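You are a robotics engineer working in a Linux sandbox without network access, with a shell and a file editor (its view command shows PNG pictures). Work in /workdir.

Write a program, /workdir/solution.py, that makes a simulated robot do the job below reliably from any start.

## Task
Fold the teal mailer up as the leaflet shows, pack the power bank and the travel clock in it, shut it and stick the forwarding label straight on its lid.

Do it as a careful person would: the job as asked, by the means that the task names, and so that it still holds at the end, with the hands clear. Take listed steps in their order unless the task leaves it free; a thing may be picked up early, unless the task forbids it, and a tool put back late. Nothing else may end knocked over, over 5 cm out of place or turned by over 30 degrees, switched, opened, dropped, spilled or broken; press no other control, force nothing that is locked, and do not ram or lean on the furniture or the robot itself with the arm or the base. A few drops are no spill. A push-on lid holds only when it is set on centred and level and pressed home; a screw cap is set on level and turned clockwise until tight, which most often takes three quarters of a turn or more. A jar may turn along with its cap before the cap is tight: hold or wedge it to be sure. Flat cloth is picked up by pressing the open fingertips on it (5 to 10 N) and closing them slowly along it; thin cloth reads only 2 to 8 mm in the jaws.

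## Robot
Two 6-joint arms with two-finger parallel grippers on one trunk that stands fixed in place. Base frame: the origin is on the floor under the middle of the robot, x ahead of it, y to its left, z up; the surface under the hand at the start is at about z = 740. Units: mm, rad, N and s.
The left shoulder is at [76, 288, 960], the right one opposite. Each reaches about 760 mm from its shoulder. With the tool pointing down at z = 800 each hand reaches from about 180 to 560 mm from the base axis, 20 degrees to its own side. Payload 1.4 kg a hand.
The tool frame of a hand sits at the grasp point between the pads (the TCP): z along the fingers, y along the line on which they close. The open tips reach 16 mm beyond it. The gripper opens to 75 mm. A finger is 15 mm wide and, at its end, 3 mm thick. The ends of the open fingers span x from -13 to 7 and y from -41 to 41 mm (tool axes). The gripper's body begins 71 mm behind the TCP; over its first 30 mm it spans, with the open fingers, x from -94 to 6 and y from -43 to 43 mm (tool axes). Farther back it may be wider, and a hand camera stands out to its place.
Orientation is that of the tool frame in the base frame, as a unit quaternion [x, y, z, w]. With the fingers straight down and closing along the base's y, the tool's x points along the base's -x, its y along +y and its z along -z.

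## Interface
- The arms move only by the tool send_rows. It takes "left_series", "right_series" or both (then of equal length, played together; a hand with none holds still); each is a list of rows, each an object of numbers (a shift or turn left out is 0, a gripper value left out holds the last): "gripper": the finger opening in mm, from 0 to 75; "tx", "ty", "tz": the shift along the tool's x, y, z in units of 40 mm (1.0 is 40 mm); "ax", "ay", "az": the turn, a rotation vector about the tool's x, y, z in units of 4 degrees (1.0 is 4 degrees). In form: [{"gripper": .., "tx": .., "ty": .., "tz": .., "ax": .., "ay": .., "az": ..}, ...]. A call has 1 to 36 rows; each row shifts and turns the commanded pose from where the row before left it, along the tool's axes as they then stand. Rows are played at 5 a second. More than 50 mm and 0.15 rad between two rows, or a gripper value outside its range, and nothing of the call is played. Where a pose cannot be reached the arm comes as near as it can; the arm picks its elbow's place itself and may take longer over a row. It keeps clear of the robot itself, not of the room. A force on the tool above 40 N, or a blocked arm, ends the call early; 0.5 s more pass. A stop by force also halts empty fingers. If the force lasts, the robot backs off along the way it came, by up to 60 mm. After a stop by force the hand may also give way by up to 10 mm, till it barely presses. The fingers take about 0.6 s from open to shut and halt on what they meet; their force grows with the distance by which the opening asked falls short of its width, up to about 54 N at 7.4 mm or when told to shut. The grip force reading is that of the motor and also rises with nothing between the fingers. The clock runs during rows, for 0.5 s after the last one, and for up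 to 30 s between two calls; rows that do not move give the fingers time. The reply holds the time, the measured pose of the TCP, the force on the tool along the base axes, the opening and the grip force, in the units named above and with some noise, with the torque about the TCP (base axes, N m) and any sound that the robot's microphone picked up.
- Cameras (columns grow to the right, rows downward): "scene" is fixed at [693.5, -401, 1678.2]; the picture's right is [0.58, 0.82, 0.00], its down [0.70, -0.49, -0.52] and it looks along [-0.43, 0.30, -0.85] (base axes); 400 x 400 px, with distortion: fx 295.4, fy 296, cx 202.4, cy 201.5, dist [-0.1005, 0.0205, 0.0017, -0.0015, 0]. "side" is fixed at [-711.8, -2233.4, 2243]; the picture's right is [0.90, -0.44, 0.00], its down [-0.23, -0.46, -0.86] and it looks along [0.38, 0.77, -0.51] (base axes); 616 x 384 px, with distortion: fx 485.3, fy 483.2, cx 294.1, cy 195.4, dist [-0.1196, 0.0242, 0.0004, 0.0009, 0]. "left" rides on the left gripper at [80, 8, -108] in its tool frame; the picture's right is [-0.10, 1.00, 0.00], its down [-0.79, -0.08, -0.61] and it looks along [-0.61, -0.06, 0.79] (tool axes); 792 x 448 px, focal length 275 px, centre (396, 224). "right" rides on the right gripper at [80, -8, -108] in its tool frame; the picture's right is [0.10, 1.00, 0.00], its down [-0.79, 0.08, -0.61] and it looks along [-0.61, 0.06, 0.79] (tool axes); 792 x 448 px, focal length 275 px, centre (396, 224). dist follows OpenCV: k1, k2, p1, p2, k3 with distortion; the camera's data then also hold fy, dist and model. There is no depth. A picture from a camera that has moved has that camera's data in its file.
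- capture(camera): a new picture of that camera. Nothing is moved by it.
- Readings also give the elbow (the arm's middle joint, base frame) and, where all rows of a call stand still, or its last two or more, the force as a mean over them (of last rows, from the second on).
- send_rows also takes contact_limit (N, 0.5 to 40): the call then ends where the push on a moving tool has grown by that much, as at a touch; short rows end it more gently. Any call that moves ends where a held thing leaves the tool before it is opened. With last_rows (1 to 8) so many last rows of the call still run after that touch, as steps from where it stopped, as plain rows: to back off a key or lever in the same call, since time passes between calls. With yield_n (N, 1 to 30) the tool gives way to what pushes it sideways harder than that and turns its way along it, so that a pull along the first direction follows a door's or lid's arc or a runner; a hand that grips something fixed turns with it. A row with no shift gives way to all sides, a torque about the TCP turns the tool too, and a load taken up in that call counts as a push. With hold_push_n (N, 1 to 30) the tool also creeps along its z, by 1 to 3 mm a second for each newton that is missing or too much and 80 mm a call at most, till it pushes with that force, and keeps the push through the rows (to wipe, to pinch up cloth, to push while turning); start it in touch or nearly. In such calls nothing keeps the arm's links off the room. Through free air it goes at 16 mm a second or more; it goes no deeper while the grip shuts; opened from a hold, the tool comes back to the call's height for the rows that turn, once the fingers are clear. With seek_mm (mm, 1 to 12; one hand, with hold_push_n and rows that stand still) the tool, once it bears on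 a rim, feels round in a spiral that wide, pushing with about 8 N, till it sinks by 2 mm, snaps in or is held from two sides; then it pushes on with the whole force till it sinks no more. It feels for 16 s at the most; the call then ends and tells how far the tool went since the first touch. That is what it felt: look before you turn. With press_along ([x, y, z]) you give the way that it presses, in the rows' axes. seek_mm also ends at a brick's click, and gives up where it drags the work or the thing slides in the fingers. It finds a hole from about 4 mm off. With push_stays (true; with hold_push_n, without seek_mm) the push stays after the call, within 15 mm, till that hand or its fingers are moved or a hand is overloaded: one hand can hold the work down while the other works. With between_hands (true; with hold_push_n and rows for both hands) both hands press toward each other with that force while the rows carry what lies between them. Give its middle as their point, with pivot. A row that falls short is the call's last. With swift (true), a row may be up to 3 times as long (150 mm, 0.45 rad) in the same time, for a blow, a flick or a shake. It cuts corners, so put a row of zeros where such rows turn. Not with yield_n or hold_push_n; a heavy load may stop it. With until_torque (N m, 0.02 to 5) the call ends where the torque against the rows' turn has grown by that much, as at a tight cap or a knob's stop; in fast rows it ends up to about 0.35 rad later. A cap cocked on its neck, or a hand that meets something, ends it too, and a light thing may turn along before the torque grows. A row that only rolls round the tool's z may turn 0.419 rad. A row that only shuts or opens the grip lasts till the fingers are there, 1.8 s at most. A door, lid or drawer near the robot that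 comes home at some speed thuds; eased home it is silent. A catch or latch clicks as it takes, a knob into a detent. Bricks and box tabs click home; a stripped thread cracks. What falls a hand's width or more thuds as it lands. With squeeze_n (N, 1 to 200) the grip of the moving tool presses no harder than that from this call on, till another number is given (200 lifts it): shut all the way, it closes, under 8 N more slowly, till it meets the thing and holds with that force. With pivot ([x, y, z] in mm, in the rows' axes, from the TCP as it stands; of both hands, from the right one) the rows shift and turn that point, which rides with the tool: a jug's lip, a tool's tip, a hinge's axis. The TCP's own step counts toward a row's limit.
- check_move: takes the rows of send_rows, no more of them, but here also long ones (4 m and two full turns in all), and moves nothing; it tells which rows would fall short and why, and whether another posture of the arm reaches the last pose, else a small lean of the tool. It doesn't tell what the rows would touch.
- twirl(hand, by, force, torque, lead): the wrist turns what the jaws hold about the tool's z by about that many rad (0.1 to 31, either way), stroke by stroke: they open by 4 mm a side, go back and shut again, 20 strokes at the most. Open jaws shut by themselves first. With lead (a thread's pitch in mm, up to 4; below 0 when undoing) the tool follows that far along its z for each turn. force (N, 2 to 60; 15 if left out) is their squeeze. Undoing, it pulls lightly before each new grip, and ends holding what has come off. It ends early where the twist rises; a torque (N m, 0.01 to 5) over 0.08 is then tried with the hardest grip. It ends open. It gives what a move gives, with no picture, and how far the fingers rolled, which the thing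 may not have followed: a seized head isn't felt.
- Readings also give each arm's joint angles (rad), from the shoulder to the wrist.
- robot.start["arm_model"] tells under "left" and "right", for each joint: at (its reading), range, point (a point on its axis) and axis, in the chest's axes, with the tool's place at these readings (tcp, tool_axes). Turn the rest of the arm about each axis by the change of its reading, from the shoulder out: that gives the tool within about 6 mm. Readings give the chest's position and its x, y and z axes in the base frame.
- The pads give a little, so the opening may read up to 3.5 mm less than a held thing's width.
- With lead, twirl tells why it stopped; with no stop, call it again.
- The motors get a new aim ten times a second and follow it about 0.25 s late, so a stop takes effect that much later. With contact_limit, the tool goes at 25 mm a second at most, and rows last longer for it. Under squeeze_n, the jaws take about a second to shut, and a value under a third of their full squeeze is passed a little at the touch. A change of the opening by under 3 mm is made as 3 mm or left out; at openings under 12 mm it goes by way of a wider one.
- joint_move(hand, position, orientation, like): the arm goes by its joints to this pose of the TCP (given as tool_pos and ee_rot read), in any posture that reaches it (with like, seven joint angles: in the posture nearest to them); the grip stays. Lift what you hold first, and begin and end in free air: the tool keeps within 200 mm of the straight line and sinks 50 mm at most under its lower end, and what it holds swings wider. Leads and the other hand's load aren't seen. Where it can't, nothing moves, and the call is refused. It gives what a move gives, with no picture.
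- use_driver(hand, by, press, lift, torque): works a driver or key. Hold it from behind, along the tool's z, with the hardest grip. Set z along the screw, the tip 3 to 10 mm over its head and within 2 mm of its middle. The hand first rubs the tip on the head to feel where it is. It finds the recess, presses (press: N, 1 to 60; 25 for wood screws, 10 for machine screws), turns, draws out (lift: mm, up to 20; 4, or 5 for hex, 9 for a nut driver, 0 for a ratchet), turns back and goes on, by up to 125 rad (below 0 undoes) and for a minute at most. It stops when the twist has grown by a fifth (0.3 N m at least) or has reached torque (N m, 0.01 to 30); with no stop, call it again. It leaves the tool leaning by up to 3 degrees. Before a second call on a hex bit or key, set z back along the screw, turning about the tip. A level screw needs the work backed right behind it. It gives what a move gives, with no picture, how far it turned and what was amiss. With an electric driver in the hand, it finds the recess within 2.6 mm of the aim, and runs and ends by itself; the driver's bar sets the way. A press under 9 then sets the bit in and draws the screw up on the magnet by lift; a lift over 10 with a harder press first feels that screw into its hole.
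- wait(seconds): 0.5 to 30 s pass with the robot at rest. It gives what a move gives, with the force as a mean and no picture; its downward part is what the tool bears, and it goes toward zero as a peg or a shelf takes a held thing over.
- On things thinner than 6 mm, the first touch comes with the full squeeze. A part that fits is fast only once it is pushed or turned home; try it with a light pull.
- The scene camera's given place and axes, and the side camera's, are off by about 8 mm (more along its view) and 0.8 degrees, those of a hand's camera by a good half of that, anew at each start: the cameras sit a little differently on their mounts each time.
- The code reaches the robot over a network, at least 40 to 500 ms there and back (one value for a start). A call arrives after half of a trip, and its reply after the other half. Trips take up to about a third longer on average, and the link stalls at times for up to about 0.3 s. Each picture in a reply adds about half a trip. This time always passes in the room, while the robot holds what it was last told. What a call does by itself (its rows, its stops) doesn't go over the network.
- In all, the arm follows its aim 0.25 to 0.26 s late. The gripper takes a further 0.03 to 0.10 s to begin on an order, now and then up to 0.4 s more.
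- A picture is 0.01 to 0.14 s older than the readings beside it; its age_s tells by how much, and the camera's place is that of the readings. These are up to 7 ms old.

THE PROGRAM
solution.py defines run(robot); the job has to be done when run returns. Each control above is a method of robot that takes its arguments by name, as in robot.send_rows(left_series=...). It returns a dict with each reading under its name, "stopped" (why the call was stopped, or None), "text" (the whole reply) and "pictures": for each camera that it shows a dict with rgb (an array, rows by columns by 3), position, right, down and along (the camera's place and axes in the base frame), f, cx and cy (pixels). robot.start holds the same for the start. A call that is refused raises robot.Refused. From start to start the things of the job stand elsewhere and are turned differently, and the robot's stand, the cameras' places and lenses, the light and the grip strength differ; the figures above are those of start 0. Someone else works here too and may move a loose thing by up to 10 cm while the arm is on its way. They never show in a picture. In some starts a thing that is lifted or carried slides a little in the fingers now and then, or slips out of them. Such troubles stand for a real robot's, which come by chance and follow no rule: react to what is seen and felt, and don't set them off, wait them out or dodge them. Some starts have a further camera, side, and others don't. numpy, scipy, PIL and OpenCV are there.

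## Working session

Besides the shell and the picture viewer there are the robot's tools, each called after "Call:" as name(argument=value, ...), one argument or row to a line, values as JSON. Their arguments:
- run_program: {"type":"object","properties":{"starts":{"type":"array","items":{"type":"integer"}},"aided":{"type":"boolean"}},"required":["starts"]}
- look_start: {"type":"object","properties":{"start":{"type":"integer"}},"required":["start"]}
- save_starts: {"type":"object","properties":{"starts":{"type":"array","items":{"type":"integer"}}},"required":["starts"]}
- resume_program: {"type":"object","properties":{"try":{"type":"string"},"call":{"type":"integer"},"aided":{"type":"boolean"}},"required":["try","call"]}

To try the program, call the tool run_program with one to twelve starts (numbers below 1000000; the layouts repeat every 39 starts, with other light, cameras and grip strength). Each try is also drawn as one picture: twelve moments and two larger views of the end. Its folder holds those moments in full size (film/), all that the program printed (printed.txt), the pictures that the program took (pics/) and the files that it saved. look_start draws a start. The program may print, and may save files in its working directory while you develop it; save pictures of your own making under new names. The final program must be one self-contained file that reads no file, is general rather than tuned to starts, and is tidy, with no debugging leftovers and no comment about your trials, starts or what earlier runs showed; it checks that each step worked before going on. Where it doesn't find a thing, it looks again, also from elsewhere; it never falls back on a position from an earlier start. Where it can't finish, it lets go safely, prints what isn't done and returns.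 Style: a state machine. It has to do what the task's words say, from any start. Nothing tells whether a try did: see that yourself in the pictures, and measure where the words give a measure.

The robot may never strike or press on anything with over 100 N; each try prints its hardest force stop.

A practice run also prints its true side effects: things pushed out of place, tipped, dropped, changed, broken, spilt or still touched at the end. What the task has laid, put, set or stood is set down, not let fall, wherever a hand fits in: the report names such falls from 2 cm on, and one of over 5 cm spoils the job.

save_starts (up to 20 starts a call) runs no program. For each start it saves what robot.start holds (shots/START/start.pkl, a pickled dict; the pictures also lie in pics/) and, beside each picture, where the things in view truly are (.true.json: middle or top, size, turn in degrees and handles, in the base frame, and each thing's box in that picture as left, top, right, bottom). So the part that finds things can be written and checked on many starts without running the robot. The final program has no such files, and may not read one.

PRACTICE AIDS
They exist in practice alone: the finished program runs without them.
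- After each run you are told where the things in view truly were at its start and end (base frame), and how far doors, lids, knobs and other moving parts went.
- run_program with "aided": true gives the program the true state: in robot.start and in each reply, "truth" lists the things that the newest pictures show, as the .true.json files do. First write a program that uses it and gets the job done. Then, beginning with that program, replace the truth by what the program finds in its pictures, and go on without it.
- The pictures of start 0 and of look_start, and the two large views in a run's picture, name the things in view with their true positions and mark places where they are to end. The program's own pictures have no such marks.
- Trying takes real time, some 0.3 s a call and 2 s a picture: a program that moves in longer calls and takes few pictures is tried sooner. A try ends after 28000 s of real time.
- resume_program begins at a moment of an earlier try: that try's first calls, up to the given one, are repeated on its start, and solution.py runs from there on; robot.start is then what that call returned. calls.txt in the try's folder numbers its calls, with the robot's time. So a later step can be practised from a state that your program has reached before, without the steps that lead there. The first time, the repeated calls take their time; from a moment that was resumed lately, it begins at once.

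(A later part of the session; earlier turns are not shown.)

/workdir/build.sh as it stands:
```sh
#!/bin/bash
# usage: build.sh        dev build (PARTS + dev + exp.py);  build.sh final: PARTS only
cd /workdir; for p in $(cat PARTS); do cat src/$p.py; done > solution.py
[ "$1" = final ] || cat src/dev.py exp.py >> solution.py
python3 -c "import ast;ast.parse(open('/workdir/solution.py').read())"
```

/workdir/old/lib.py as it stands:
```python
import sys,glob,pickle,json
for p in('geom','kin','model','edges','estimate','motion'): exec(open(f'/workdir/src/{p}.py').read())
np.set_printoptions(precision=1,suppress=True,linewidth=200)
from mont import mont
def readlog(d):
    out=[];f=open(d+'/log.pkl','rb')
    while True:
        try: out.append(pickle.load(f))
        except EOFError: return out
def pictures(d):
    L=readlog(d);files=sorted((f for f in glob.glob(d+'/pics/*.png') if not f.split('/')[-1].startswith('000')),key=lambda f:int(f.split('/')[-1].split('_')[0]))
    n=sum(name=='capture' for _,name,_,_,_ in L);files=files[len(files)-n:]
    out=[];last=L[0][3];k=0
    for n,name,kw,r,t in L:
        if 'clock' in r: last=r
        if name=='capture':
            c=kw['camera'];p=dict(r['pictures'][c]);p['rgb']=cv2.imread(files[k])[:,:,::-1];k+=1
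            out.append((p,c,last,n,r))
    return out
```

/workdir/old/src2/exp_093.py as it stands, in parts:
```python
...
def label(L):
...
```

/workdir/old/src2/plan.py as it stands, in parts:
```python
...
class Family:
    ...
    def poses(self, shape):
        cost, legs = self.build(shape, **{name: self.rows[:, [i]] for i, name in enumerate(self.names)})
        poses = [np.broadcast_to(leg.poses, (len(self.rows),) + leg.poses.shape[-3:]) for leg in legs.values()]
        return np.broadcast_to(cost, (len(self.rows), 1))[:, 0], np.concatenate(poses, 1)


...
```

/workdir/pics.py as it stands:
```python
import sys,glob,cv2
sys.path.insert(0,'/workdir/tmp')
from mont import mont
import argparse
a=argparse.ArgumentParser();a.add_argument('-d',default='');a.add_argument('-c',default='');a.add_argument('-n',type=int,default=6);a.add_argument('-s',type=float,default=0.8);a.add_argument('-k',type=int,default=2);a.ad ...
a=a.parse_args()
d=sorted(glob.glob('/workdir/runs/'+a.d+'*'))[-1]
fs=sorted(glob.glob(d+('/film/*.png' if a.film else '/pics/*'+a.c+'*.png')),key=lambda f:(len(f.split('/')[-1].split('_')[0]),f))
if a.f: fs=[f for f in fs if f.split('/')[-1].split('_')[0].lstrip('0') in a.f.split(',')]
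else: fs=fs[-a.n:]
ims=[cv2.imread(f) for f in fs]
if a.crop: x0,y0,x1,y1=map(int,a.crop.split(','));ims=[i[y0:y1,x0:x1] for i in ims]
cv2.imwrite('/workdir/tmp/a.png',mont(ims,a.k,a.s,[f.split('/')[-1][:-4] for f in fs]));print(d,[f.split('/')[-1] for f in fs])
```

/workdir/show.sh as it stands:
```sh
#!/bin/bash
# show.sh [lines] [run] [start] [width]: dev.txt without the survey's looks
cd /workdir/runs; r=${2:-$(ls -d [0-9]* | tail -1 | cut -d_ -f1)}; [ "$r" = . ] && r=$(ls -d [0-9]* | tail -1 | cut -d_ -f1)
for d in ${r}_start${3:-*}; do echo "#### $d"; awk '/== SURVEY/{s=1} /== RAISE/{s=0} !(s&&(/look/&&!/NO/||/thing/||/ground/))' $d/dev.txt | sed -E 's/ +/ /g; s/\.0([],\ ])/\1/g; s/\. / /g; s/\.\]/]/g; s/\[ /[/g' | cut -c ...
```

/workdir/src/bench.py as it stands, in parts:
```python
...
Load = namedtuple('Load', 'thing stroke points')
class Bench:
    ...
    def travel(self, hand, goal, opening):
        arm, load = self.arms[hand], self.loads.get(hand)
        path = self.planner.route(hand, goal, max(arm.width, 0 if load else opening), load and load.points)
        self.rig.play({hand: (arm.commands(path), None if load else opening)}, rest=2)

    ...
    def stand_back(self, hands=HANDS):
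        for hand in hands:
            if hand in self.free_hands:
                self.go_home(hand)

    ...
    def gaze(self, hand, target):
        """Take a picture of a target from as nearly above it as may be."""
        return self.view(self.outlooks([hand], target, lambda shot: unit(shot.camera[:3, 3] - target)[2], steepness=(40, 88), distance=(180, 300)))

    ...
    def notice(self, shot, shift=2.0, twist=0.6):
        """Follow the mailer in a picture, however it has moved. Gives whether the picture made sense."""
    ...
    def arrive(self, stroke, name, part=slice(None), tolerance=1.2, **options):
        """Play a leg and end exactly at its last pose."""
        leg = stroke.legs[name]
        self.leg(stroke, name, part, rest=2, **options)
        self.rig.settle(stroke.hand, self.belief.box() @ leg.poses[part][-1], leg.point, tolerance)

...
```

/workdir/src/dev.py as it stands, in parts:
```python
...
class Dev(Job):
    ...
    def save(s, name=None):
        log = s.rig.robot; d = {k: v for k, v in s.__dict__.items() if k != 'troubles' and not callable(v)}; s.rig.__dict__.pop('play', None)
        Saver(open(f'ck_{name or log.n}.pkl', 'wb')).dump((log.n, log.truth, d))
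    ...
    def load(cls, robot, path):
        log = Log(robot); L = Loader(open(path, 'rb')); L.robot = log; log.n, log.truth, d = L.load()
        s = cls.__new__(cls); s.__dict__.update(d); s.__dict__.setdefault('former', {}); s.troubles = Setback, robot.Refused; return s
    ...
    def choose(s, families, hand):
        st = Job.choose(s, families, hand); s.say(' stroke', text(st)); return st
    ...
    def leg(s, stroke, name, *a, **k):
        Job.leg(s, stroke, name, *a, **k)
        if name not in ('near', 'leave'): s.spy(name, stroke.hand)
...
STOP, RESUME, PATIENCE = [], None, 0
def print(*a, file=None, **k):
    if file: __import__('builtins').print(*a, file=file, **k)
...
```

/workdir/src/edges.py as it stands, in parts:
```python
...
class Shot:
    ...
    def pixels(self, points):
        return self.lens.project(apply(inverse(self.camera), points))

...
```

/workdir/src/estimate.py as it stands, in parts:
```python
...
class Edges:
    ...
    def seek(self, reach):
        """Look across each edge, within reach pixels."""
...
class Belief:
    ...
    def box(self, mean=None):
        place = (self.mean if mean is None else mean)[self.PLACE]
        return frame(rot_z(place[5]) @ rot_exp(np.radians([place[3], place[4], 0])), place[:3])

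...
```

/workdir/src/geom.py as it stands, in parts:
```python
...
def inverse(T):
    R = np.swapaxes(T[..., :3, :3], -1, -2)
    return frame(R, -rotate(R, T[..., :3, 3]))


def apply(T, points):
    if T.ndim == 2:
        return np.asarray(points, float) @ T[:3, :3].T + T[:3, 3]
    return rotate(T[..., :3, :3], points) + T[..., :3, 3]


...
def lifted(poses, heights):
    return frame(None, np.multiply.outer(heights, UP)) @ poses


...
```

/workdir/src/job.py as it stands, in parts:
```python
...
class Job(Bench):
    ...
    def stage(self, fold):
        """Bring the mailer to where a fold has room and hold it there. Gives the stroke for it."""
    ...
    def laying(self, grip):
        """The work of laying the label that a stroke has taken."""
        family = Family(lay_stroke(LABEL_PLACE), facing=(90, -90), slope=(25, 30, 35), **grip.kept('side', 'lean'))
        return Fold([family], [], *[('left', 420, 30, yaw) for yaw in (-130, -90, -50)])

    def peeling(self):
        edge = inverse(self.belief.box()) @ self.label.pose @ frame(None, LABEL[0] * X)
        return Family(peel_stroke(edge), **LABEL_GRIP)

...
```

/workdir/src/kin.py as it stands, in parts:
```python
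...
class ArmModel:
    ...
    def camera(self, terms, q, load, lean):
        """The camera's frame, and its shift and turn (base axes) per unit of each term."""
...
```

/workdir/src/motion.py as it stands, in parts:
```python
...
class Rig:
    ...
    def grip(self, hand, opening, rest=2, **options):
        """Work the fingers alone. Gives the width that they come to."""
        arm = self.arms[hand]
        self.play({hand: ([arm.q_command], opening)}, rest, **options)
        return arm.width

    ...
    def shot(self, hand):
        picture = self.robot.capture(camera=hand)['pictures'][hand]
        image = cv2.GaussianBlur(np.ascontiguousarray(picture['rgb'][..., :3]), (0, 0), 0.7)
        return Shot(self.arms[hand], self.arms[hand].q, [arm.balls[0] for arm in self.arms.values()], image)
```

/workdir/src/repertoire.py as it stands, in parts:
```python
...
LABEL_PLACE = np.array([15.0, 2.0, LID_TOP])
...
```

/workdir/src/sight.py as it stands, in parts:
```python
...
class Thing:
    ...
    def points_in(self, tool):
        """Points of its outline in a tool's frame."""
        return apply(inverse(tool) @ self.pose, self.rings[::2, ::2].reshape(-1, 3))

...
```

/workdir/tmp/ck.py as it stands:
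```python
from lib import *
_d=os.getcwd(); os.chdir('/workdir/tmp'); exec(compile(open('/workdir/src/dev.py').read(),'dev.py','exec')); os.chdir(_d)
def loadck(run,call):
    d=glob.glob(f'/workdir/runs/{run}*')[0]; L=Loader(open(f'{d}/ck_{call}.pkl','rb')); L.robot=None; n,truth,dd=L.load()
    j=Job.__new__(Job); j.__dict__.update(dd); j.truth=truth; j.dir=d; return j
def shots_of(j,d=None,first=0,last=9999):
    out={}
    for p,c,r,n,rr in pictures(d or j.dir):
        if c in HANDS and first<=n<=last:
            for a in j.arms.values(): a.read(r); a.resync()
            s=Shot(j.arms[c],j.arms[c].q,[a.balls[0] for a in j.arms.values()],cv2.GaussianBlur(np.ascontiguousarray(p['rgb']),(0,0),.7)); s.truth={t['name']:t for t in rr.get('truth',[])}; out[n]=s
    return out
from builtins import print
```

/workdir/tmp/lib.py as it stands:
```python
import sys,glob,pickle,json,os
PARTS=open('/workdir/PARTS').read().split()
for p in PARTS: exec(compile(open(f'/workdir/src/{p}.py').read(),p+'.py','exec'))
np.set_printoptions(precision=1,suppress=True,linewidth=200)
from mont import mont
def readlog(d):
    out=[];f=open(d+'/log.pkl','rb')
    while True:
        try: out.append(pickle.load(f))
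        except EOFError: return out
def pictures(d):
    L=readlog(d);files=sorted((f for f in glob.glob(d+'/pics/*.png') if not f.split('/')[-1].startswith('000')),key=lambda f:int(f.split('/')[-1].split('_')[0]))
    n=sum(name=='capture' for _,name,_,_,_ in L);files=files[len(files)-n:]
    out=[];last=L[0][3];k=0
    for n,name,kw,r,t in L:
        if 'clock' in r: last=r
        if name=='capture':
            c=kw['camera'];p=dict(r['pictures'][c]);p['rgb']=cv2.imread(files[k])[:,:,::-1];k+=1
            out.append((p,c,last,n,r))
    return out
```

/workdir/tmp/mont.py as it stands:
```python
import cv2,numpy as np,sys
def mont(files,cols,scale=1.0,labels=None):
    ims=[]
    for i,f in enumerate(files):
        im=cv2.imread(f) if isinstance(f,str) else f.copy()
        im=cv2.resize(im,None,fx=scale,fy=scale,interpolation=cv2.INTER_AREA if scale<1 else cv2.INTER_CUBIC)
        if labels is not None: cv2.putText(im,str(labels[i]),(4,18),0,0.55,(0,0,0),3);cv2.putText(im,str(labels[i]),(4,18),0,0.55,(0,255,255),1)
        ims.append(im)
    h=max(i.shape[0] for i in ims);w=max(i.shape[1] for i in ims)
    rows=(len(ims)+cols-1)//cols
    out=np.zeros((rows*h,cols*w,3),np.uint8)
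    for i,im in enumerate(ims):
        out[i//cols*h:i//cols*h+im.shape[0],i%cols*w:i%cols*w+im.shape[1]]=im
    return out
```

View /workdir/tmp/a.png

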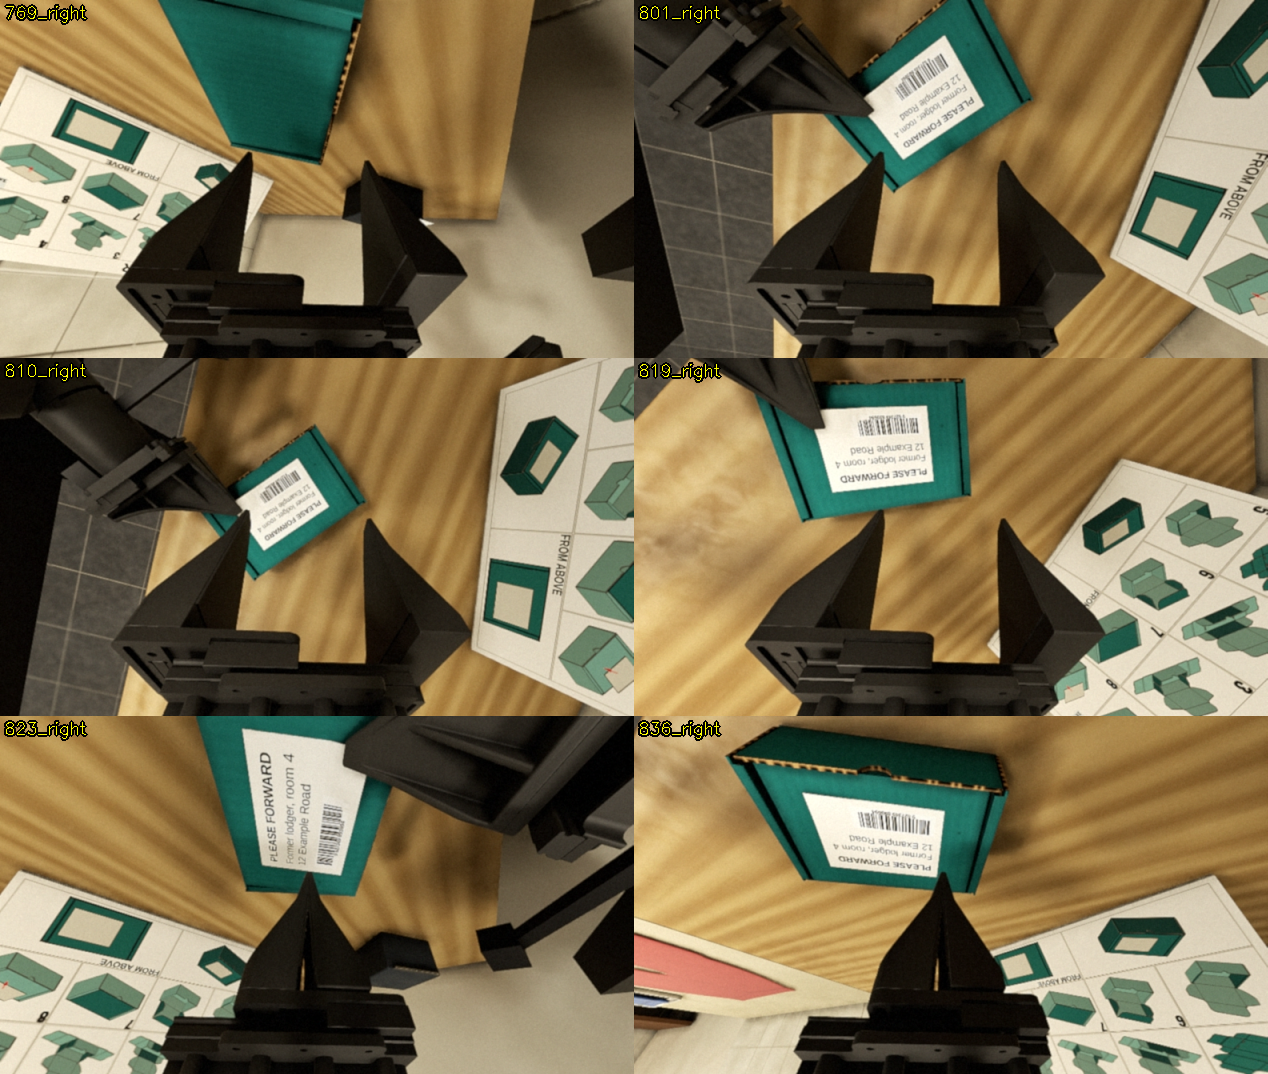

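```bash
cd /workdir && sed -n 1,75p src/sight.py; sed -n '/class ArmModel/,$p' src/kin.py
```

```text
# ---------------------------------------------------------------- finding things

def cover(shots, shape, guesses):
    """The place (x, y, yaw) at which the mailer best covers the card in some pictures, sought from guesses."""
    outlines = [apply(panel, np.c_[outline, np.zeros(len(outline))])
                for panel, outline in zip(BLANK.frames(shape), BLANK.outlines)]
    corners, ends = np.concatenate(outlines), np.cumsum([len(outline) for outline in outlines])[:-1]
    evidence = []
    for shot in shots:
        colours = Colours(shot.image[::4, ::4])
        pixels = 4 * np.moveaxis(np.indices(colours.card.shape)[::-1], 0, -1)
        plain = ~colours.dark & ~shot.hidden(600 * shot.lens.rays(pixels))
        evidence.append(np.where(colours.card, 1.0, -1.0 * plain))

    def misfit(place):
        world, total = apply(box_at(place), corners), 0.0
        for shot, signs in zip(shots, evidence):
            mask = np.zeros(signs.shape, np.uint8)
            for polygon in np.split(np.clip(4 * shot.pixels(world), -2e4, 2e4).astype(np.int32), ends):
                cv2.fillPoly(mask, [polygon], 1, shift=4)
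            total -= signs[mask > 0].sum()
        return total
    simplex = np.r_[np.zeros((1, 3)), np.diag([30, 30, 12])]
    fits = [minimize(misfit, guess, method='Nelder-Mead', options=dict(initial_simplex=guess + simplex, maxfev=70))
            for guess in sorted(guesses, key=misfit)[:5]]
    return min(fits, key=lambda fit: fit.fun).x


class Thing:
    """A flat thing with rounded corners, known by its colour and size. Its pose is that of its underside."""
    WAYS = np.array(arc(0, 0, 1, 0, 345, 24))

    def __init__(self, name, size, colour, rounding):
        self.name, self.half, self.colour, self.pose = name, np.array(size) / 2, colour, None
        outline, bevel = np.sign(self.WAYS + 1e-9) * (self.half[:2] - rounding) + rounding * self.WAYS, rounding / 2
        self.rings = np.array([vectors(*(outline - inset * self.WAYS).T, z)
                               for inset, z in ((bevel, size[2]), (0, size[2] - bevel), (0, bevel))])

    @property
    def block(self):
        return Block(self.pose @ frame(None, self.half * UP), self.half)

    def points_in(self, tool):
        """Points of its outline in a tool's frame."""
        return apply(inverse(tool) @ self.pose, self.rings[::2, ::2].reshape(-1, 3))

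    def put(self, pose):
        """Give it a new pose, turned by half a turn if that is nearer to the last one."""
        self.pose = pose @ frame(rot_z(180 * (self.pose is not None and self.pose[:3, 0] @ pose[:3, 0] < 0)))

    def cells_inside(self, shot, box, shape):
        """The cells of the mailer's floor over which a picture shows its colour."""
        cells = np.array(list(itertools.product(range(-72, 73, 4), range(-48, 49, 4), [2 * self.half[2]])))
        seen = apply(inverse(shot.camera) @ box, cells)
        plain = BLANK.cast(BLANK.frames(shape), (inverse(box) @ shot.camera)[:3, 3], cells).min(0) > 1
        own = getattr(Colours(sample(shot.image, shot.lens.project(seen)[None])), self.colour)[0]
        return cells[plain & own & shot.lens.shows(seen) & ~shot.hidden(seen)]

    def find(self, shot, z, around):
        """Seek it at a height, with some kind of colour around it. Gives its doubt (mm) and pose for each match."""
        colours, matches = Colours(shot.image), []
        own = getattr(colours, self.colour)
        near = cv2.dilate(own.astype(np.uint8), np.ones((15, 15))) > 0
        mask = cv2.morphologyEx((own | colours.white & near).astype(np.uint8), cv2.MORPH_CLOSE, np.ones((5, 5)))
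        for contour in cv2.findContours(mask, cv2.RETR_EXTERNAL, cv2.CHAIN_APPROX_NONE)[0]:
            contour = contour[:, 0]
            middle, size, _ = cv2.minAreaRect(shot.on_level(contour, z + 2 * self.half[2])[:, :2].astype(np.float32))
            middle = np.array([*middle, z])
            if len(contour) < 40 or not 0.3 < np.prod(size) / np.prod(2 * self.half[:2]) < 3.5:
                continue
            extents = contour @ self.WAYS.T
            beyond = contour[extents.argmax(0)] + 4 * self.WAYS
            depth, steepness = apply(inverse(shot.camera), middle)[2], unit(shot.camera[:3, 3] - middle)[2]
class ArmModel:
    """Where the tool and its camera truly are, given the motors' angles and the arm's error terms.

    The terms: base shift and tilt (6), joint zeros (6), sag per unit load (6), play (6), camera mount (6).
    """
    SIZE = 30
    MEAN = np.r_[0, 0, -2, 0, -0.5, 0, np.zeros(6), 0, 0.03, 0.21, 0.46, 0.45, 0,
                 -0.17, -0.06, -0.02, 0, -0.08, -0.02, np.zeros(6)]
    SPREAD = np.r_[3, 3, 5, 0.6, 0.6, 0.3, 2.5, 1.5, 1.5, 3, 2, 2, 0.01, 0.05, 0.1, 0.25, 0.25, 0.01,
                   np.full(6, 0.06), 4, 4, 9, 0.5, 0.5, 0.5]
    MASSES = np.triu(np.tile([1.3, 1.0, 0.45, 0.4, 0.7], (6, 1)), -1)
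    STIFFNESS = np.array([55, 70, 70, 22, 12, 12.0])
    SHUNNED = np.array([0, 0, 0, 0, 6, 0])

    def __init__(self, chain):
        self.chain = chain
        self.mount = camera_mount(chain.side)
        self.terms = self.MEAN.copy()

    def load(self, q):
        """Gravity's torque on each joint (N m), from rough link masses."""
        T, points, axes = self.chain.forward(q)
        hand = apply(T, (-40, 0, -100))[..., None, :]
        centres = np.concatenate([(points[..., 1:5, :] + points[..., 2:6, :]) / 2, hand], -2)
        lever = self.MASSES @ centres - self.MASSES.sum(1)[:, None] * points
        return 0.00981 * cross(lever, axes)[..., 2] - (0, 8, 5, 0, 0, 0)

    def base(self, terms):
        return placed(rot_exp(np.radians(terms[3:6])), self.chain.points[0] + terms[:3], self.chain.points[0])

    def bend(self, terms, load, lean):
        return np.radians(terms[6:12] + terms[12:18] * load + terms[18:24] * lean)

    def links(self, q, lean=0.0):
        """The true tool frame, joint points and joint axes."""
        base = self.base(self.terms)
        T, points, axes = self.chain.forward(q + self.bend(self.terms, self.load(q), lean))
        return base @ T, apply(base, points), axes @ base[:3, :3].T

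    def true_mount(self, terms):
        return self.mount @ frame(rot_exp(np.radians(terms[27:30])), terms[24:27])

    def camera(self, terms, q, load, lean):
        """The camera's frame, and its shift and turn (base axes) per unit of each term."""
        base = self.base(terms)
        T, points, axes = self.chain.forward(q + self.bend(terms, load, lean))
        C = base @ T @ self.true_mount(terms)
        points, axes = apply(base, points), axes @ base[:3, :3].T

        def turns(about, through):
            return np.radians(np.r_[cross(about, C[:3, 3] - through).T, about.T])
        joints = turns(axes, points)
        return C, np.c_[np.eye(6, 3), turns(np.eye(3), points[0]), joints, joints * load, joints * lean,
                        np.r_[C[:3, :3], np.zeros((3, 3))], turns(C[:3, :3].T, C[:3, 3])]

    def solve(self, goal, exact=True):
        """Motor angles that bring the tool truly to these frames, and the margin to the arm's limits (degrees)."""
        goal = inverse(self.base(self.terms)) @ goal
        links, stretch = self.chain.guess(goal)
        q = links - self.bend(self.terms, 0.0, 0.0)
        if exact:
            q = self.chain.refine(goal, links) - self.bend(self.terms, self.load(q), 0.0)
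        return q, np.minimum(self.spare(q), (stretch - 8) / 2)

    def spare(self, q):
        return (np.degrees(np.minimum(q - self.chain.limits[:, 0], self.chain.limits[:, 1] - q)) - self.SHUNNED).min(-1)

    def strain(self, q, force, point):
        """How far the soft joints must be urged beyond their angles to bear with a force at a tool point."""
        T, points, axes = self.chain.forward(q)
        return rotate(cross(axes, apply(T, point)[..., None, :] - points), force) / 1000 / self.STIFFNESS
```

```bash
cd /workdir && sed -n 76,140p src/sight.py; cat > exp.py <<'E'
STOP=[]; Dev.SPY=False; PATIENCE=0
RESUME='/workdir/runs/108_start6/ck_705.pkl'
def trial(s):
    s.stand_back(); s.seek(s.label)
    stroke = s.choose([s.peeling()], 'left'); near = stroke.legs['near']
    s.travel('left', s.belief.box() @ near.poses[0], near.openings[0]); s.rig.shot('left'); s.save('near0')
    s.arrive(stroke, 'near', slice(1, None)); s.rig.shot('left')
    s.arrive(stroke, 'in', step=6); s.rig.shot('left')
    s.rig.grip('left', 0, rest=4); s.rig.shot('left')
    s.loads['left'] = Load(s.label, stroke, s.label.points_in(s.arms['left'].tool))
    s.leg(stroke, 'peel', step=5, rest=4); s.rig.shot('left')
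    s.leg(stroke, 'lift', step=5, rest=1); s.rig.shot('left')
    stroke = s.stage(s.laying(s.loads['left'].stroke))
    s.travel('left', lifted(s.belief.box() @ stroke.legs['near'].poses[0], 10), 0)
    s.arrive(stroke, 'near'); s.rig.shot('left')
    s.notice(s.gaze('right', apply(s.belief.box(), LABEL_PLACE))); s.save('air')
E
./build.sh
```

```text
            points = depth * shot.lens.rays(beyond)
            plain = shot.lens.shows(points, 1) & ~shot.hidden(points)
            columns, rows = beyond[plain].astype(int).T
            if steepness > 0.35 and plain.sum() >= 14 and getattr(colours, around)[rows, columns].mean() > 0.25:
                scale = depth / shot.lens.focal[0]
                miss, pose = self.match(shot, middle, extents.max(0) + 0.5, plain, scale)
                if miss < 1.5 + 0.8 * scale:
                    matches.append(((miss + scale + 0.15 * (~plain).sum()) / steepness ** 2, pose))
        return matches

    def match(self, shot, middle, extents, plain, scale):
        """Fit its outline to a patch's extents. Its sides may or may not be part of the patch."""
        def pose(place):
            return frame(rot_z(place[2]), (place[0], place[1], middle[2]))

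        def misses(place):
            reach = (shot.pixels(apply(pose(place), self.rings)) @ self.WAYS.T).max(1)
            top, whole = reach[:2].max(0), reach.max(0)
            return scale * (np.clip(extents, top, whole) - extents + 0.1 * (whole - extents))[plain]
        fit = min((least_squares(misses, (*middle[:2], yaw), loss='soft_l1', max_nfev=20) for yaw in (0, 60, 120)),
                  key=lambda fit: fit.cost)
        return np.sqrt(np.mean(fit.fun ** 2)), pose(fit.x)


class Ground:
    """Where the table is bare. Its near and right edges are open; whatever else bounds it is taken to be tall."""
    CELL, CORNER = 6.0, np.array([60.0, -780.0])

    def __init__(self, shots, panels, blocks):
        cells = np.moveaxis(np.indices((150, 260)), 0, -1) * self.CELL + self.CORNER
        points = vectors(cells[..., 0], cells[..., 1], TABLE_Z)
        bare = np.zeros(cells.shape[:2], bool)
        for shot in shots:
            seen = apply(inverse(shot.camera), points)
            bare |= shot.lens.shows(seen) & Colours(sample(shot.image, shot.lens.project(seen))).table & ~shot.hidden(seen)
        labels = ndimage.label(ndimage.binary_opening(bare, iterations=2))[0]
        bare = (labels > 0) & (np.bincount(labels[30:110, 55:205].ravel(), minlength=labels.max() + 1)[labels] > 100)
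        covered = (BLANK.gaps(panels, points.reshape(-1, 3)).min(0) < 15).reshape(bare.shape)
        for block in blocks:
            covered |= block.gaps(points) < 45
        self.near = self.edge(cells[:, 58:202], bare[:, 58:202], covered[:, 58:202])
        self.right = self.edge(*(np.swapaxes(part[55:105], 0, 1) for part in (cells[..., ::-1], bare, covered)))
        free = ndimage.binary_closing(bare | covered, iterations=3) | (self.support(points) < 40) & (points[..., 1] < 500)
        self.room = self.CELL * ndimage.distance_transform_edt(ndimage.binary_fill_holes(free))

    @staticmethod
    def edge(cells, bare, covered):
        """Slope and intercept of the line at which the bare cells begin, from the columns in which nothing covers it."""
        first, columns = bare.argmax(0), np.arange(bare.shape[1])
        plain = bare.any(0) & ~covered[np.maximum(first - 3, 0), columns]
        if plain.sum() < 8:
            raise Setback('the edges of the table were not found')
        slope, intercept = siegelslopes(*cells[first, columns][plain].T)
        return slope, intercept

    def gaps(self, points):
        cell = np.clip(np.round((points[..., :2] - self.CORNER) / self.CELL), 0, np.subtract(self.room.shape, 1)).astype(int)
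        return self.room[cell[..., 0], cell[..., 1]] - self.CELL

    def support(self, points):
        """How far points are from the table's open edges."""
        x, y = points[..., 0], points[..., 1]
        return np.minimum(x - np.polyval(self.near, y), y - np.polyval(self.right, x))
```

Call:
resume_program(
  try="108_start6",
  call=705,
  aided=true,
)

```text
start 6: the program ran to its end; ended at 1324 s after 29 calls; force stops 0; side effects: parcel label is still touched; picture: runs/110_start6/film.png
truly, at the start (base frame, mm): teal mailer middle [368.0, -40.0, 741.0], turned -69.0 degrees; power bank middle [574.0, -422.0, 748.0], turned 136.0 degrees; teal mailer inside top [372.0, -38.0, 743.0], turned -69.0 degrees; travel clock middle [410.0, -395.0, 749.0], turned -167.0 degrees; forwarding label middle [415.0, 307.0, 815.0], turned -52.0 degrees; teal mailer left front ear middle [248.0, 31.0, 741.0], turned to -0.0 degrees (shut 90.0, open 0.0); teal mailer left outer wall middle [325.0, 72.0, 741.0], turned to -0.0 degrees (shut 90.0, open 0.0); teal mailer left wall top middle [312.0, 105.0, 741.0], turned to -0.0 degrees (shut 90.0, open 0.0); teal mailer left inner wall middle [300.0, 137.0, 741.0], turned to 0.0 degrees (shut 90.0, open 0.0); teal mailer front wall middle [287.0, -71.0, 741.0], turned to 0.0 degrees (shut 90.0, open 0.0); teal mailer left back ear middle [409.0, 94.0, 741.0], turned to 0.0 degrees (shut 90.0, open 0.0); teal mailer back wall middle [451.0, -8.0, 741.0], turned to -0.0 degrees (shut 90.0, open 0.0); teal mailer left lid wing middle [495.0, 117.0, 741.0], turned to 0.0 degrees (shut 90.0, open 0.0); teal mailer right front ear middle [328.0, -174.0, 741.0], turned to -0.0 degrees (shut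 90.0, open 0.0); teal mailer right outer wall middle [412.0, -151.0, 741.0], turned to -0.0 degrees (shut 90.0, open 0.0); teal mailer lid middle [531.0, 24.0, 741.0], turned to 0.0 degrees (shut 90.0, open 0.0)
truly, at the end (base frame, mm): forwarding label middle [437.0, -6.0, 829.0], turned -126.0 degrees; teal mailer right wall top middle [387.0, -62.0, 805.0], turned to 81.9 degrees (shut 90.0, open 0.0); teal mailer lid middle [441.0, 3.0, 802.0], turned to 91.3 degrees (shut 90.0, open 0.0); teal mailer right lid wing middle [393.0, -57.0, 779.0], turned to 90.5 degrees (shut 90.0, open 0.0); teal mailer right inner wall middle [389.0, -60.0, 774.0], turned to 97.4 degrees (shut 90.0, open 0.0); teal mailer right outer wall middle [385.0, -65.0, 773.0], turned to 89.6 degrees (shut 90.0, open 0.0); teal mailer tuck flap middle [399.0, 38.0, 772.0], turned to 88.3 degrees (shut 90.0, open 0.0); teal mailer front wall middle [397.0, 39.0, 773.0], turned to 89.3 degrees (shut 90.0, open 0.0); teal mailer back wall middle [484.0, -32.0, 773.0], turned to 91.0 degrees (shut 90.0, open 0.0); teal mailer left wall top middle [495.0, 69.0, 805.0], turned to 87.1 degrees (shut 90.0, open 0.0); teal mailer left lid wing middle [489.0, 61.0, 779.0], turned to 94.3 degrees (shut 90.0, open 0.0); teal mailer left inner wall middle [492.0, 66.0, 774.0], turned to 92.3 degrees (shut 90.0, open 0.0); teal mailer left outer wall middle [497.0, 72.0, 773.0], turned to 89.6 degrees (shut 90.0, open 0.0); label feeder middle [452.0, 335.0, 777.0], turned -53.0 degrees; leaflet middle [843.0, 71.0, 873.0], turned -75.0 degrees
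truly, parts that move: teal mailer left front ear turns from 90 (shut) to 0 (open) degrees: -0 at the start, -0 to 89.5 on the way, 89.5 at the end; teal mailer left outer wall turns from 90 (shut) to 0 (open) degrees: -0 at the start, -0 to 89.6 on the way, 89.6 at the end; teal mailer left wall top turns from 90 (shut) to 0 (open) degrees: -0 at the start, -0 to 87.1 on the way, 87.1 at the end; teal mailer left inner wall turns from 90 (shut) to 0 (open) degrees: 0 at the start, 0 to 92.3 on the way, 92.3 at the end; teal mailer front wall turns from 90 (shut) to 0 (open) degrees: 0 at the start, 0 to 89.3 on the way, 89.3 at the end; teal mailer left back ear turns from 90 (shut) to 0 (open) degrees: 0 at the start, 0 to 0 on the way, 0 at the end; teal mailer back wall turns from 90 (shut) to 0 (open) degrees: -0 at the start, -0 to 91.1 on the way, 91 at the end; teal mailer left lid wing turns from 90 (shut) to 0 (open) degrees: 0 at the start, 0 to 94.3 on the way, 94.3 at the end
```

```bash
cd /workdir && ./show.sh 40 . '*' 170 | tail; python3 pics.py -c left -n 8 -s .7 -k 2
```

```text
#### 110_start6
708 spot forwarding label [405.3 304.3] -143 [415, 307, 815] -52.0
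708 stroke l side=-1 lean=0 slope=20 m=14
726 stroke l facing=-90 slope=25 side=-1 lean=0 m=15
734 look r 191 0.95 [430.9 5.5 -130.1] f=90 b=89 lid=86(91) tuck=90? wR=89? wL=92?
734 end cpu 3 clock 1324
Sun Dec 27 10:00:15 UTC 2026
/workdir/runs/110_start6 ['773_left.png', '775_left.png', '780_left.png', '785_left.png', '787_left.png', '789_left.png', '791_left.png', '797_left.png']
```

View /workdir/tmp/a.png

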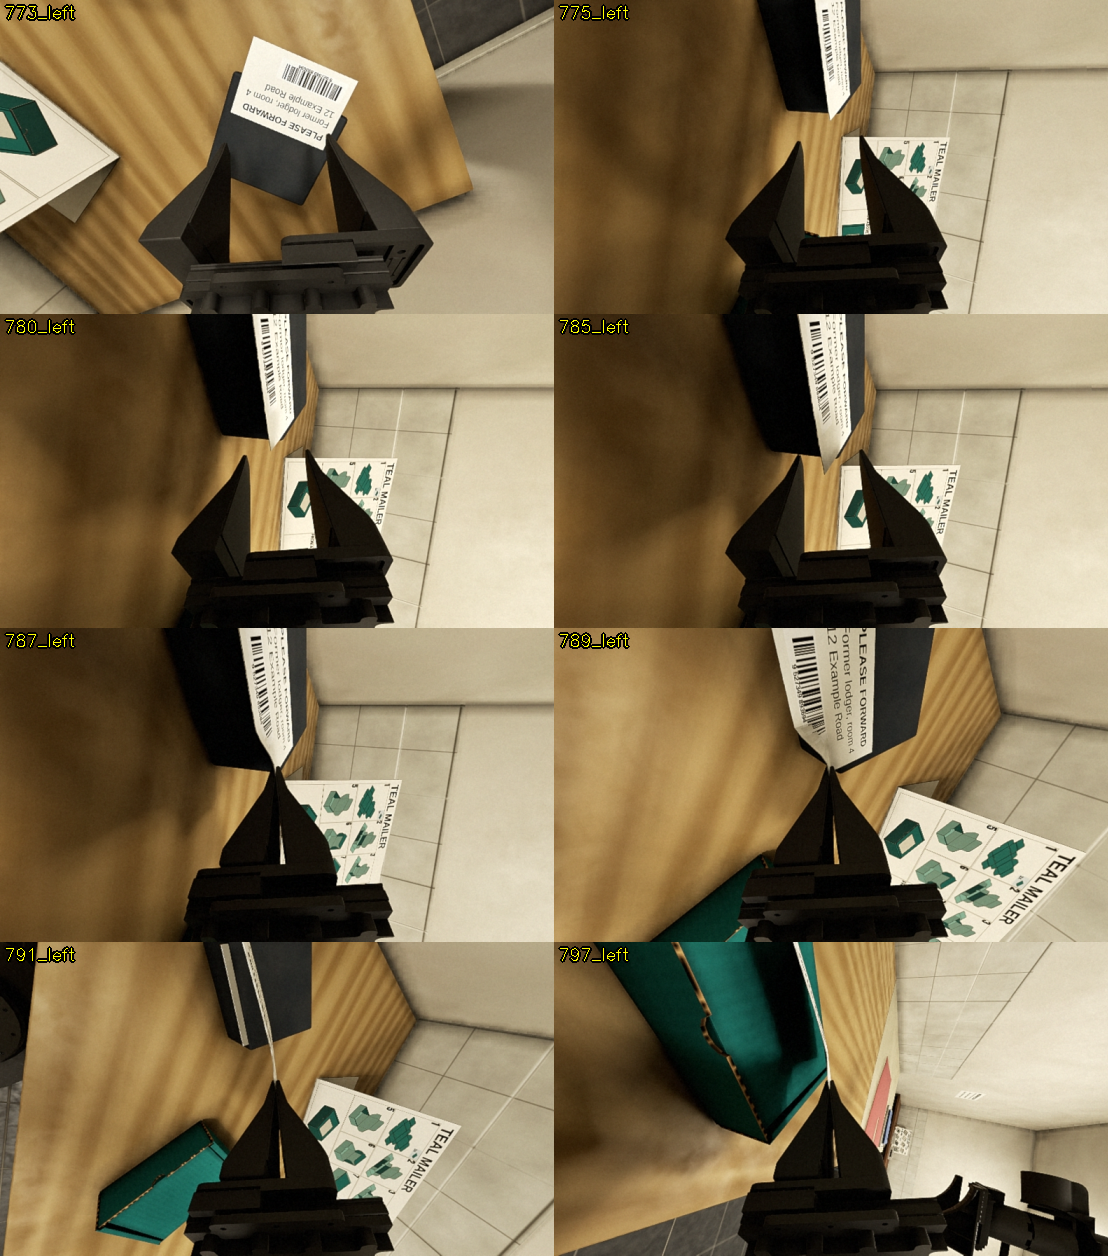

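```bash
cd /workdir/tmp && cat > l1.py <<'E'
from ck import *
j=loadck('110_start6','near0'); S=shots_of(j); print(list(S))
P=j.label.pose; C=np.array([[35,50,0],[35,-50,0],[-35,-50,0],[-35,50,0],[11,50,0],[11,-50,0]],float)
ims=[]
for n,s in list(S.items())[:6]:
    im=cv2.resize(np.clip(255*(s.image/255.)**.6,0,255).astype(np.uint8),None,fx=2,fy=2)
    px=s.pixels(apply(P,C))
    cv2.polylines(im,[(px[:4]*2+.5).astype(np.int32)],True,(255,0,0),1); cv2.line(im,*[tuple((p*2).astype(int)) for p in px[4:]],(0,255,0),1)
    print(n,apply(inverse(P),s.camera[:3,3]),px[:2].round(1), s.truth.get('forwarding label',{}).get('centre'))
    ims.append(im[:480,560:1100])
cv2.imwrite('a.png',np.vstack([np.hstack(ims[:2]),np.hstack(ims[2:4])])[...,::-1])
print(j.belief.mean[:30],j.belief.mean[30:60],np.sqrt(np.diag(j.belief.cov))[:30],sep='\n')
E
python3 l1.py
```

```text
[708, 710, 715, 720, 722, 724, 726, 732, 734]
708 [  8.8  -3.4 188.7] [[360.9  49. ]
 [511.2 114.8]] [415.0, 307.0, 815.0]
710 [198.6 -39.3  70.1] [[395.7 169.8]
 [374.2 -15.2]] [415.0, 307.0, 815.0]
715 [163.  -37.3  59.6] [[385.5 196.7]
 [356.5 -27.1]] [415.0, 307.0, 815.0]
720 [132.8 -38.9  51.2] [[383.7 231.5]
 [340.6 -30.9]] [415.0, 307.0, 815.0]
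722 [133.2 -38.   52.4] [[378.  230.4]
 [334.2 -33.2]] [415.0, 307.0, 819.0]
724 [ 82.6 -37.5 113.7] [[359.5 220.7]
 [304.3 -24.5]] [415.0, 309.0, 825.0]
[ 1.7 -2.2 -3.4  0.1 -0.7 -0.   0.5  0.6  0.2  2.4  0.8 -1.4  0.   0.   0.1  0.6  0.8 -0.  -0.2 -0.1 -0.  -0.  -0.1 -0.  -0.1 -1.8 -1.2  0.2  0.2  0.3]
[-1.8  1.9 -5.4  0.2 -1.  -0.   0.2  0.1  0.7  1.6  1.   0.7  0.   0.   0.1  0.4  0.7 -0.  -0.2 -0.1 -0.  -0.1 -0.1 -0.   4.2 -1.6  4.2  0.1  0.4  0.6]
[1.8 1.6 0.7 0.1 0.1 0.3 0.4 0.2 0.2 0.1 0.1 0.2 0.  0.  0.  0.1 0.2 0.  0.  0.  0.  0.  0.  0.  0.3 0.2 0.3 0.  0.1 0.1]
```

View /workdir/tmp/a.png

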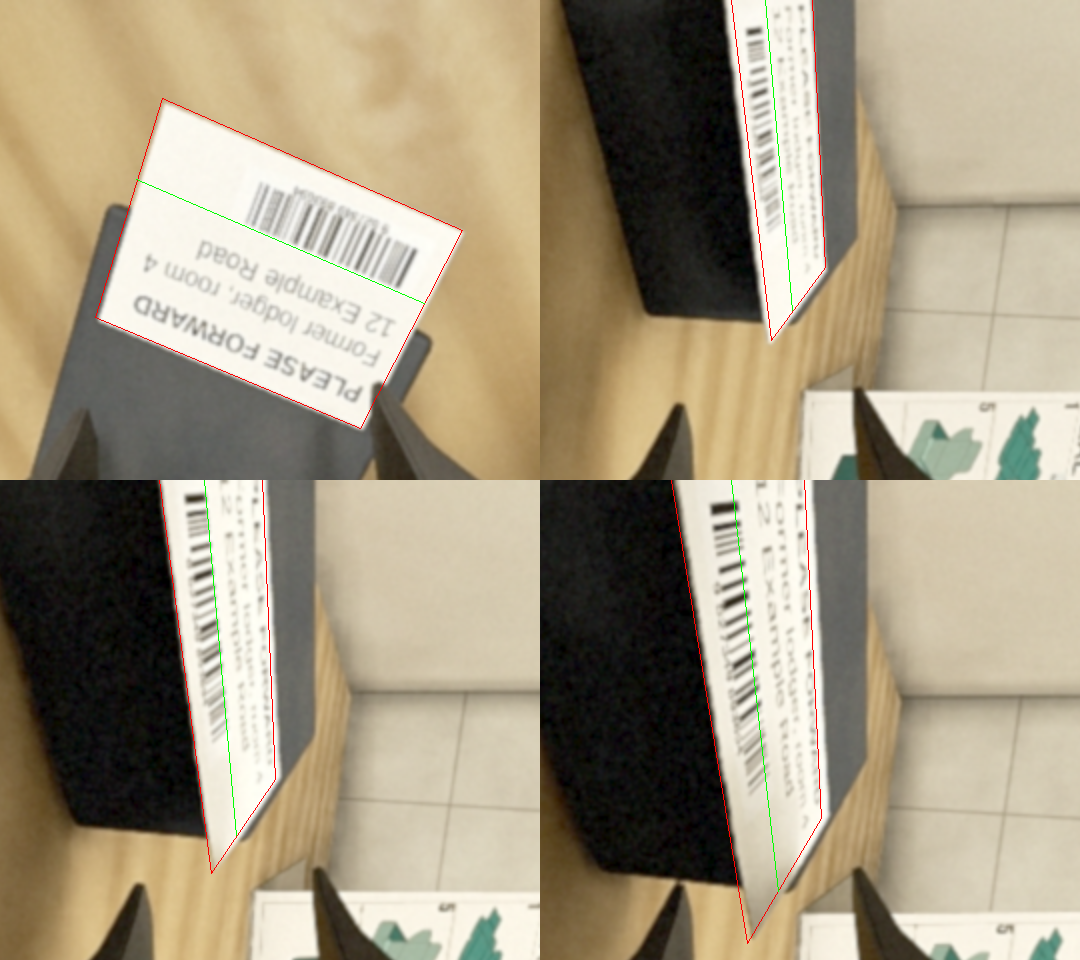

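```bash
cd /workdir; grep -n -i -B1 -A3 "corner\|def label\|def peel" old/exp_092.py | head -60; python3 pics.py -c right -n 1 -s 1.5 -k 1
```

```text
136-
137:def label(L):
138-    t = L.robot.truth['forwarding label']; c = np.array([555, 296, 815.]); h = 'left'; arm = L.arms[h]
139-    L.planner.blocks['feeder'] = Block(frame(rot_z(-37), c) @ frame(None, (49, 0, -38)), (60, 60, 37))
140-    edge = inverse(L.belief.box()) @ frame(rot_z(-217), c) @ frame(None, (35, 0, 0))
/workdir/runs/110_start6 ['799_right.png']
```

View /workdir/tmp/a.png

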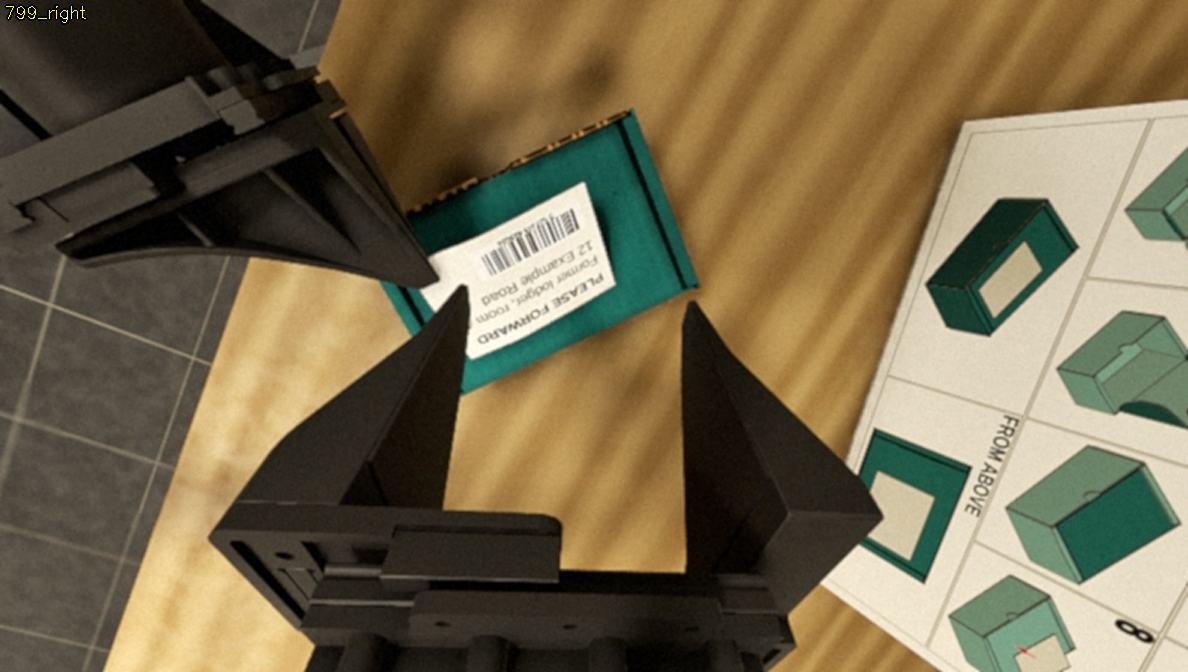

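```bash
cd /workdir && python3 - <<'E'
import json,glob
f=sorted(glob.glob('shots/*/pics/*.true.json')+glob.glob('shots/*/*.true.json'))
for p in f[:40]:
    d=json.load(open(p)); d=d if isinstance(d,list) else d.get('things',d)
    L=[t for t in d if 'label' in t['name']]
    if L: print(p,L); break
E
sed -n 141,175p old/exp_092.py | cut -c1-220; grep -n "corner\|CORNER" old/src2/*.py | head
```

```text
shots/0/pics/000_left.true.json [{'name': 'forwarding label', 'centre': [371.0, 370.0, 815.0], 'size': [100.0, 70.0, 0.0], 'yaw': -119.0, 'tilt': 0, 'foot_top_z': [815.0, 816.0], 'box': [647, 81, 791, 193]}]
    w = L.choose(Family(peel_stroke(edge), side=[1], lean=[0], slope=[20]), hands=[h])
    def see(tag, *cams):
        for cam in cams: L.robot.capture(camera=cam)
        l, f = L.robot.now.get('forwarding label', {}), L.robot.now.get('label feeder', {}); m = L.robot.truth['teal mailer']
        L.say(tag, 'tip', L.tip(h), arm.width, arm.force, 'label', apply(inverse(frame(rot_z(m['yaw']), m['centre'])), l.get('centre', (0, 0, 0))), l.get('yaw', 0) - m['yaw'], l.get('tilt'), l.get('foot_top_z'), 'box', m
    near = w.legs['near']; L.travel(h, L.belief.box() @ near.poses[0], near.openings[0]); L.leg(w, 'near', part=slice(1, 2), rest=1); L.rig.settle(h, L.belief.box() @ near.poses[1], near.point)
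    L.leg(w, 'in', step=6, rest=1); L.rig.settle(h, L.belief.box() @ w.legs['in'].poses[0], near.point); see('in', h)
    L.rig.grip(h, 0, rest=4); L.leg(w, 'peel', step=5, rest=4); see('peel', 'scene'); L.leg(w, 'lift', step=5, rest=1); see('lift', 'scene')
    L.save('peeled')
    w = L.choose(Family(lay_stroke(12), facing=(90, -90), side=[1], lean=[0], slope=(20, 25, 30, 35)), hands=[h])
    near = w.legs['near']; L.travel(h, L.belief.box() @ near.poses[0], 0); L.rig.settle(h, L.belief.box() @ near.poses[0], near.point)
    watch(L, 'right', L.belief.box()[:3, 3] + (0, 0, 80)); see('near', 'right'); L.save('above')
    L.leg(w, 'near', part=slice(1, 2), rest=1); L.rig.settle(h, L.belief.box() @ near.poses[1], near.point); see('near', 'right')
    for i in range(4): L.leg(w, 'down', part=slice(i, i + 1), step=4, rest=1); L.rig.settle(h, L.belief.box() @ w.legs['down'].poses[i], near.point, 2); see('down', 'right')
    L.extra['lay'] = w.values; L.save('laid')

def trial(robot):
    L = Lab(robot, '/workdir/runs/091_start34/ck_laid.pkl'); h = 'left'; arm = L.arms[h]
    L.planner.blocks.pop('power bank', 0); L.planner.blocks.pop('travel clock', 0)
    def see(tag, *cams):
        for cam in cams: L.robot.capture(camera=cam)
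        l = L.robot.now.get('forwarding label', {}); m = L.robot.truth['teal mailer']
        L.say(tag, 'tip', L.tip(h), arm.width, arm.force, 'label', apply(inverse(frame(rot_z(m['yaw']), m['centre'])), l.get('centre', (0, 0, 0))), l.get('yaw', 0) - m['yaw'], l.get('tilt'), l.get('foot_top_z'), 'box', m
    lay = Stroke(Family(lay_stroke(12), **{k: list(v) for k, v in L.extra['lay'].items()}), 0, h, L.belief.shape)
    def dab(x, y, opening=0, keep=False):
        found = L.planner.strokes([Family(dab_stroke((x, y), 8, opening), facing=range(0, 360, 30) if not opening else (0, 180), lean=(0, 15, 30, 45))], L.belief.box(), L.belief.shape, ['right'], count=30)
        st = max(found, key=lambda s: min(s.score, Bulk.between(s.balls[0], arm.balls[0]).min() - 14)); L.say(st.values, st.score, Bulk.between(st.balls[0], arm.balls[0]).min())
        L.hold(st); see('dab', 'right')
        if not keep: L.unhold(st); see('dabbed', 'right')
        return st
    st = dab(10, 8, keep=True)
    L.rig.grip(h, 10, rest=2); see('open', 'right')
    for i in range(4): L.leg(lay, 'out', part=slice(i, i + 1), step=4, rest=1); see('out', 'right')
    L.unhold(st); L.home(h); see('free', 'right'); L.save('out')
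    dab(-30, -22); dab(50, -22); dab(50, 28); dab(-30, 28)
old/src2/plan.py:181:    def paced(corners, length):
old/src2/plan.py:182:        """Rows along straight lines of joint angles, slow at the corners."""
old/src2/plan.py:184:        for a, b in zip(corners, corners[1:]):
old/src2/strokes.py:335:CORNER, OVERHANG = (15.0, 44.0), 24.0
old/src2/strokes.py:344:    """A hand takes the label by an overhanging corner and peels it off; edge is that edge's frame, x pointing off it."""
old/src2/strokes.py:347:            poses = edge @ label_grip(side, lean, slopes, vectors(out, -side * CORNER[1], up))
old/src2/strokes.py:350:        strip = OVERHANG - CORNER[0]
old/src2/strokes.py:352:            'near': leg(slope, way * cos(slope) - CORNER[0], way * sin(slope), 44.0),
old/src2/strokes.py:353:            'in': leg(slope, np.array([-CORNER[0]]), 0, 44.0),
old/src2/strokes.py:361:    free = 2 * LABEL[0] - CORNER[0]
```

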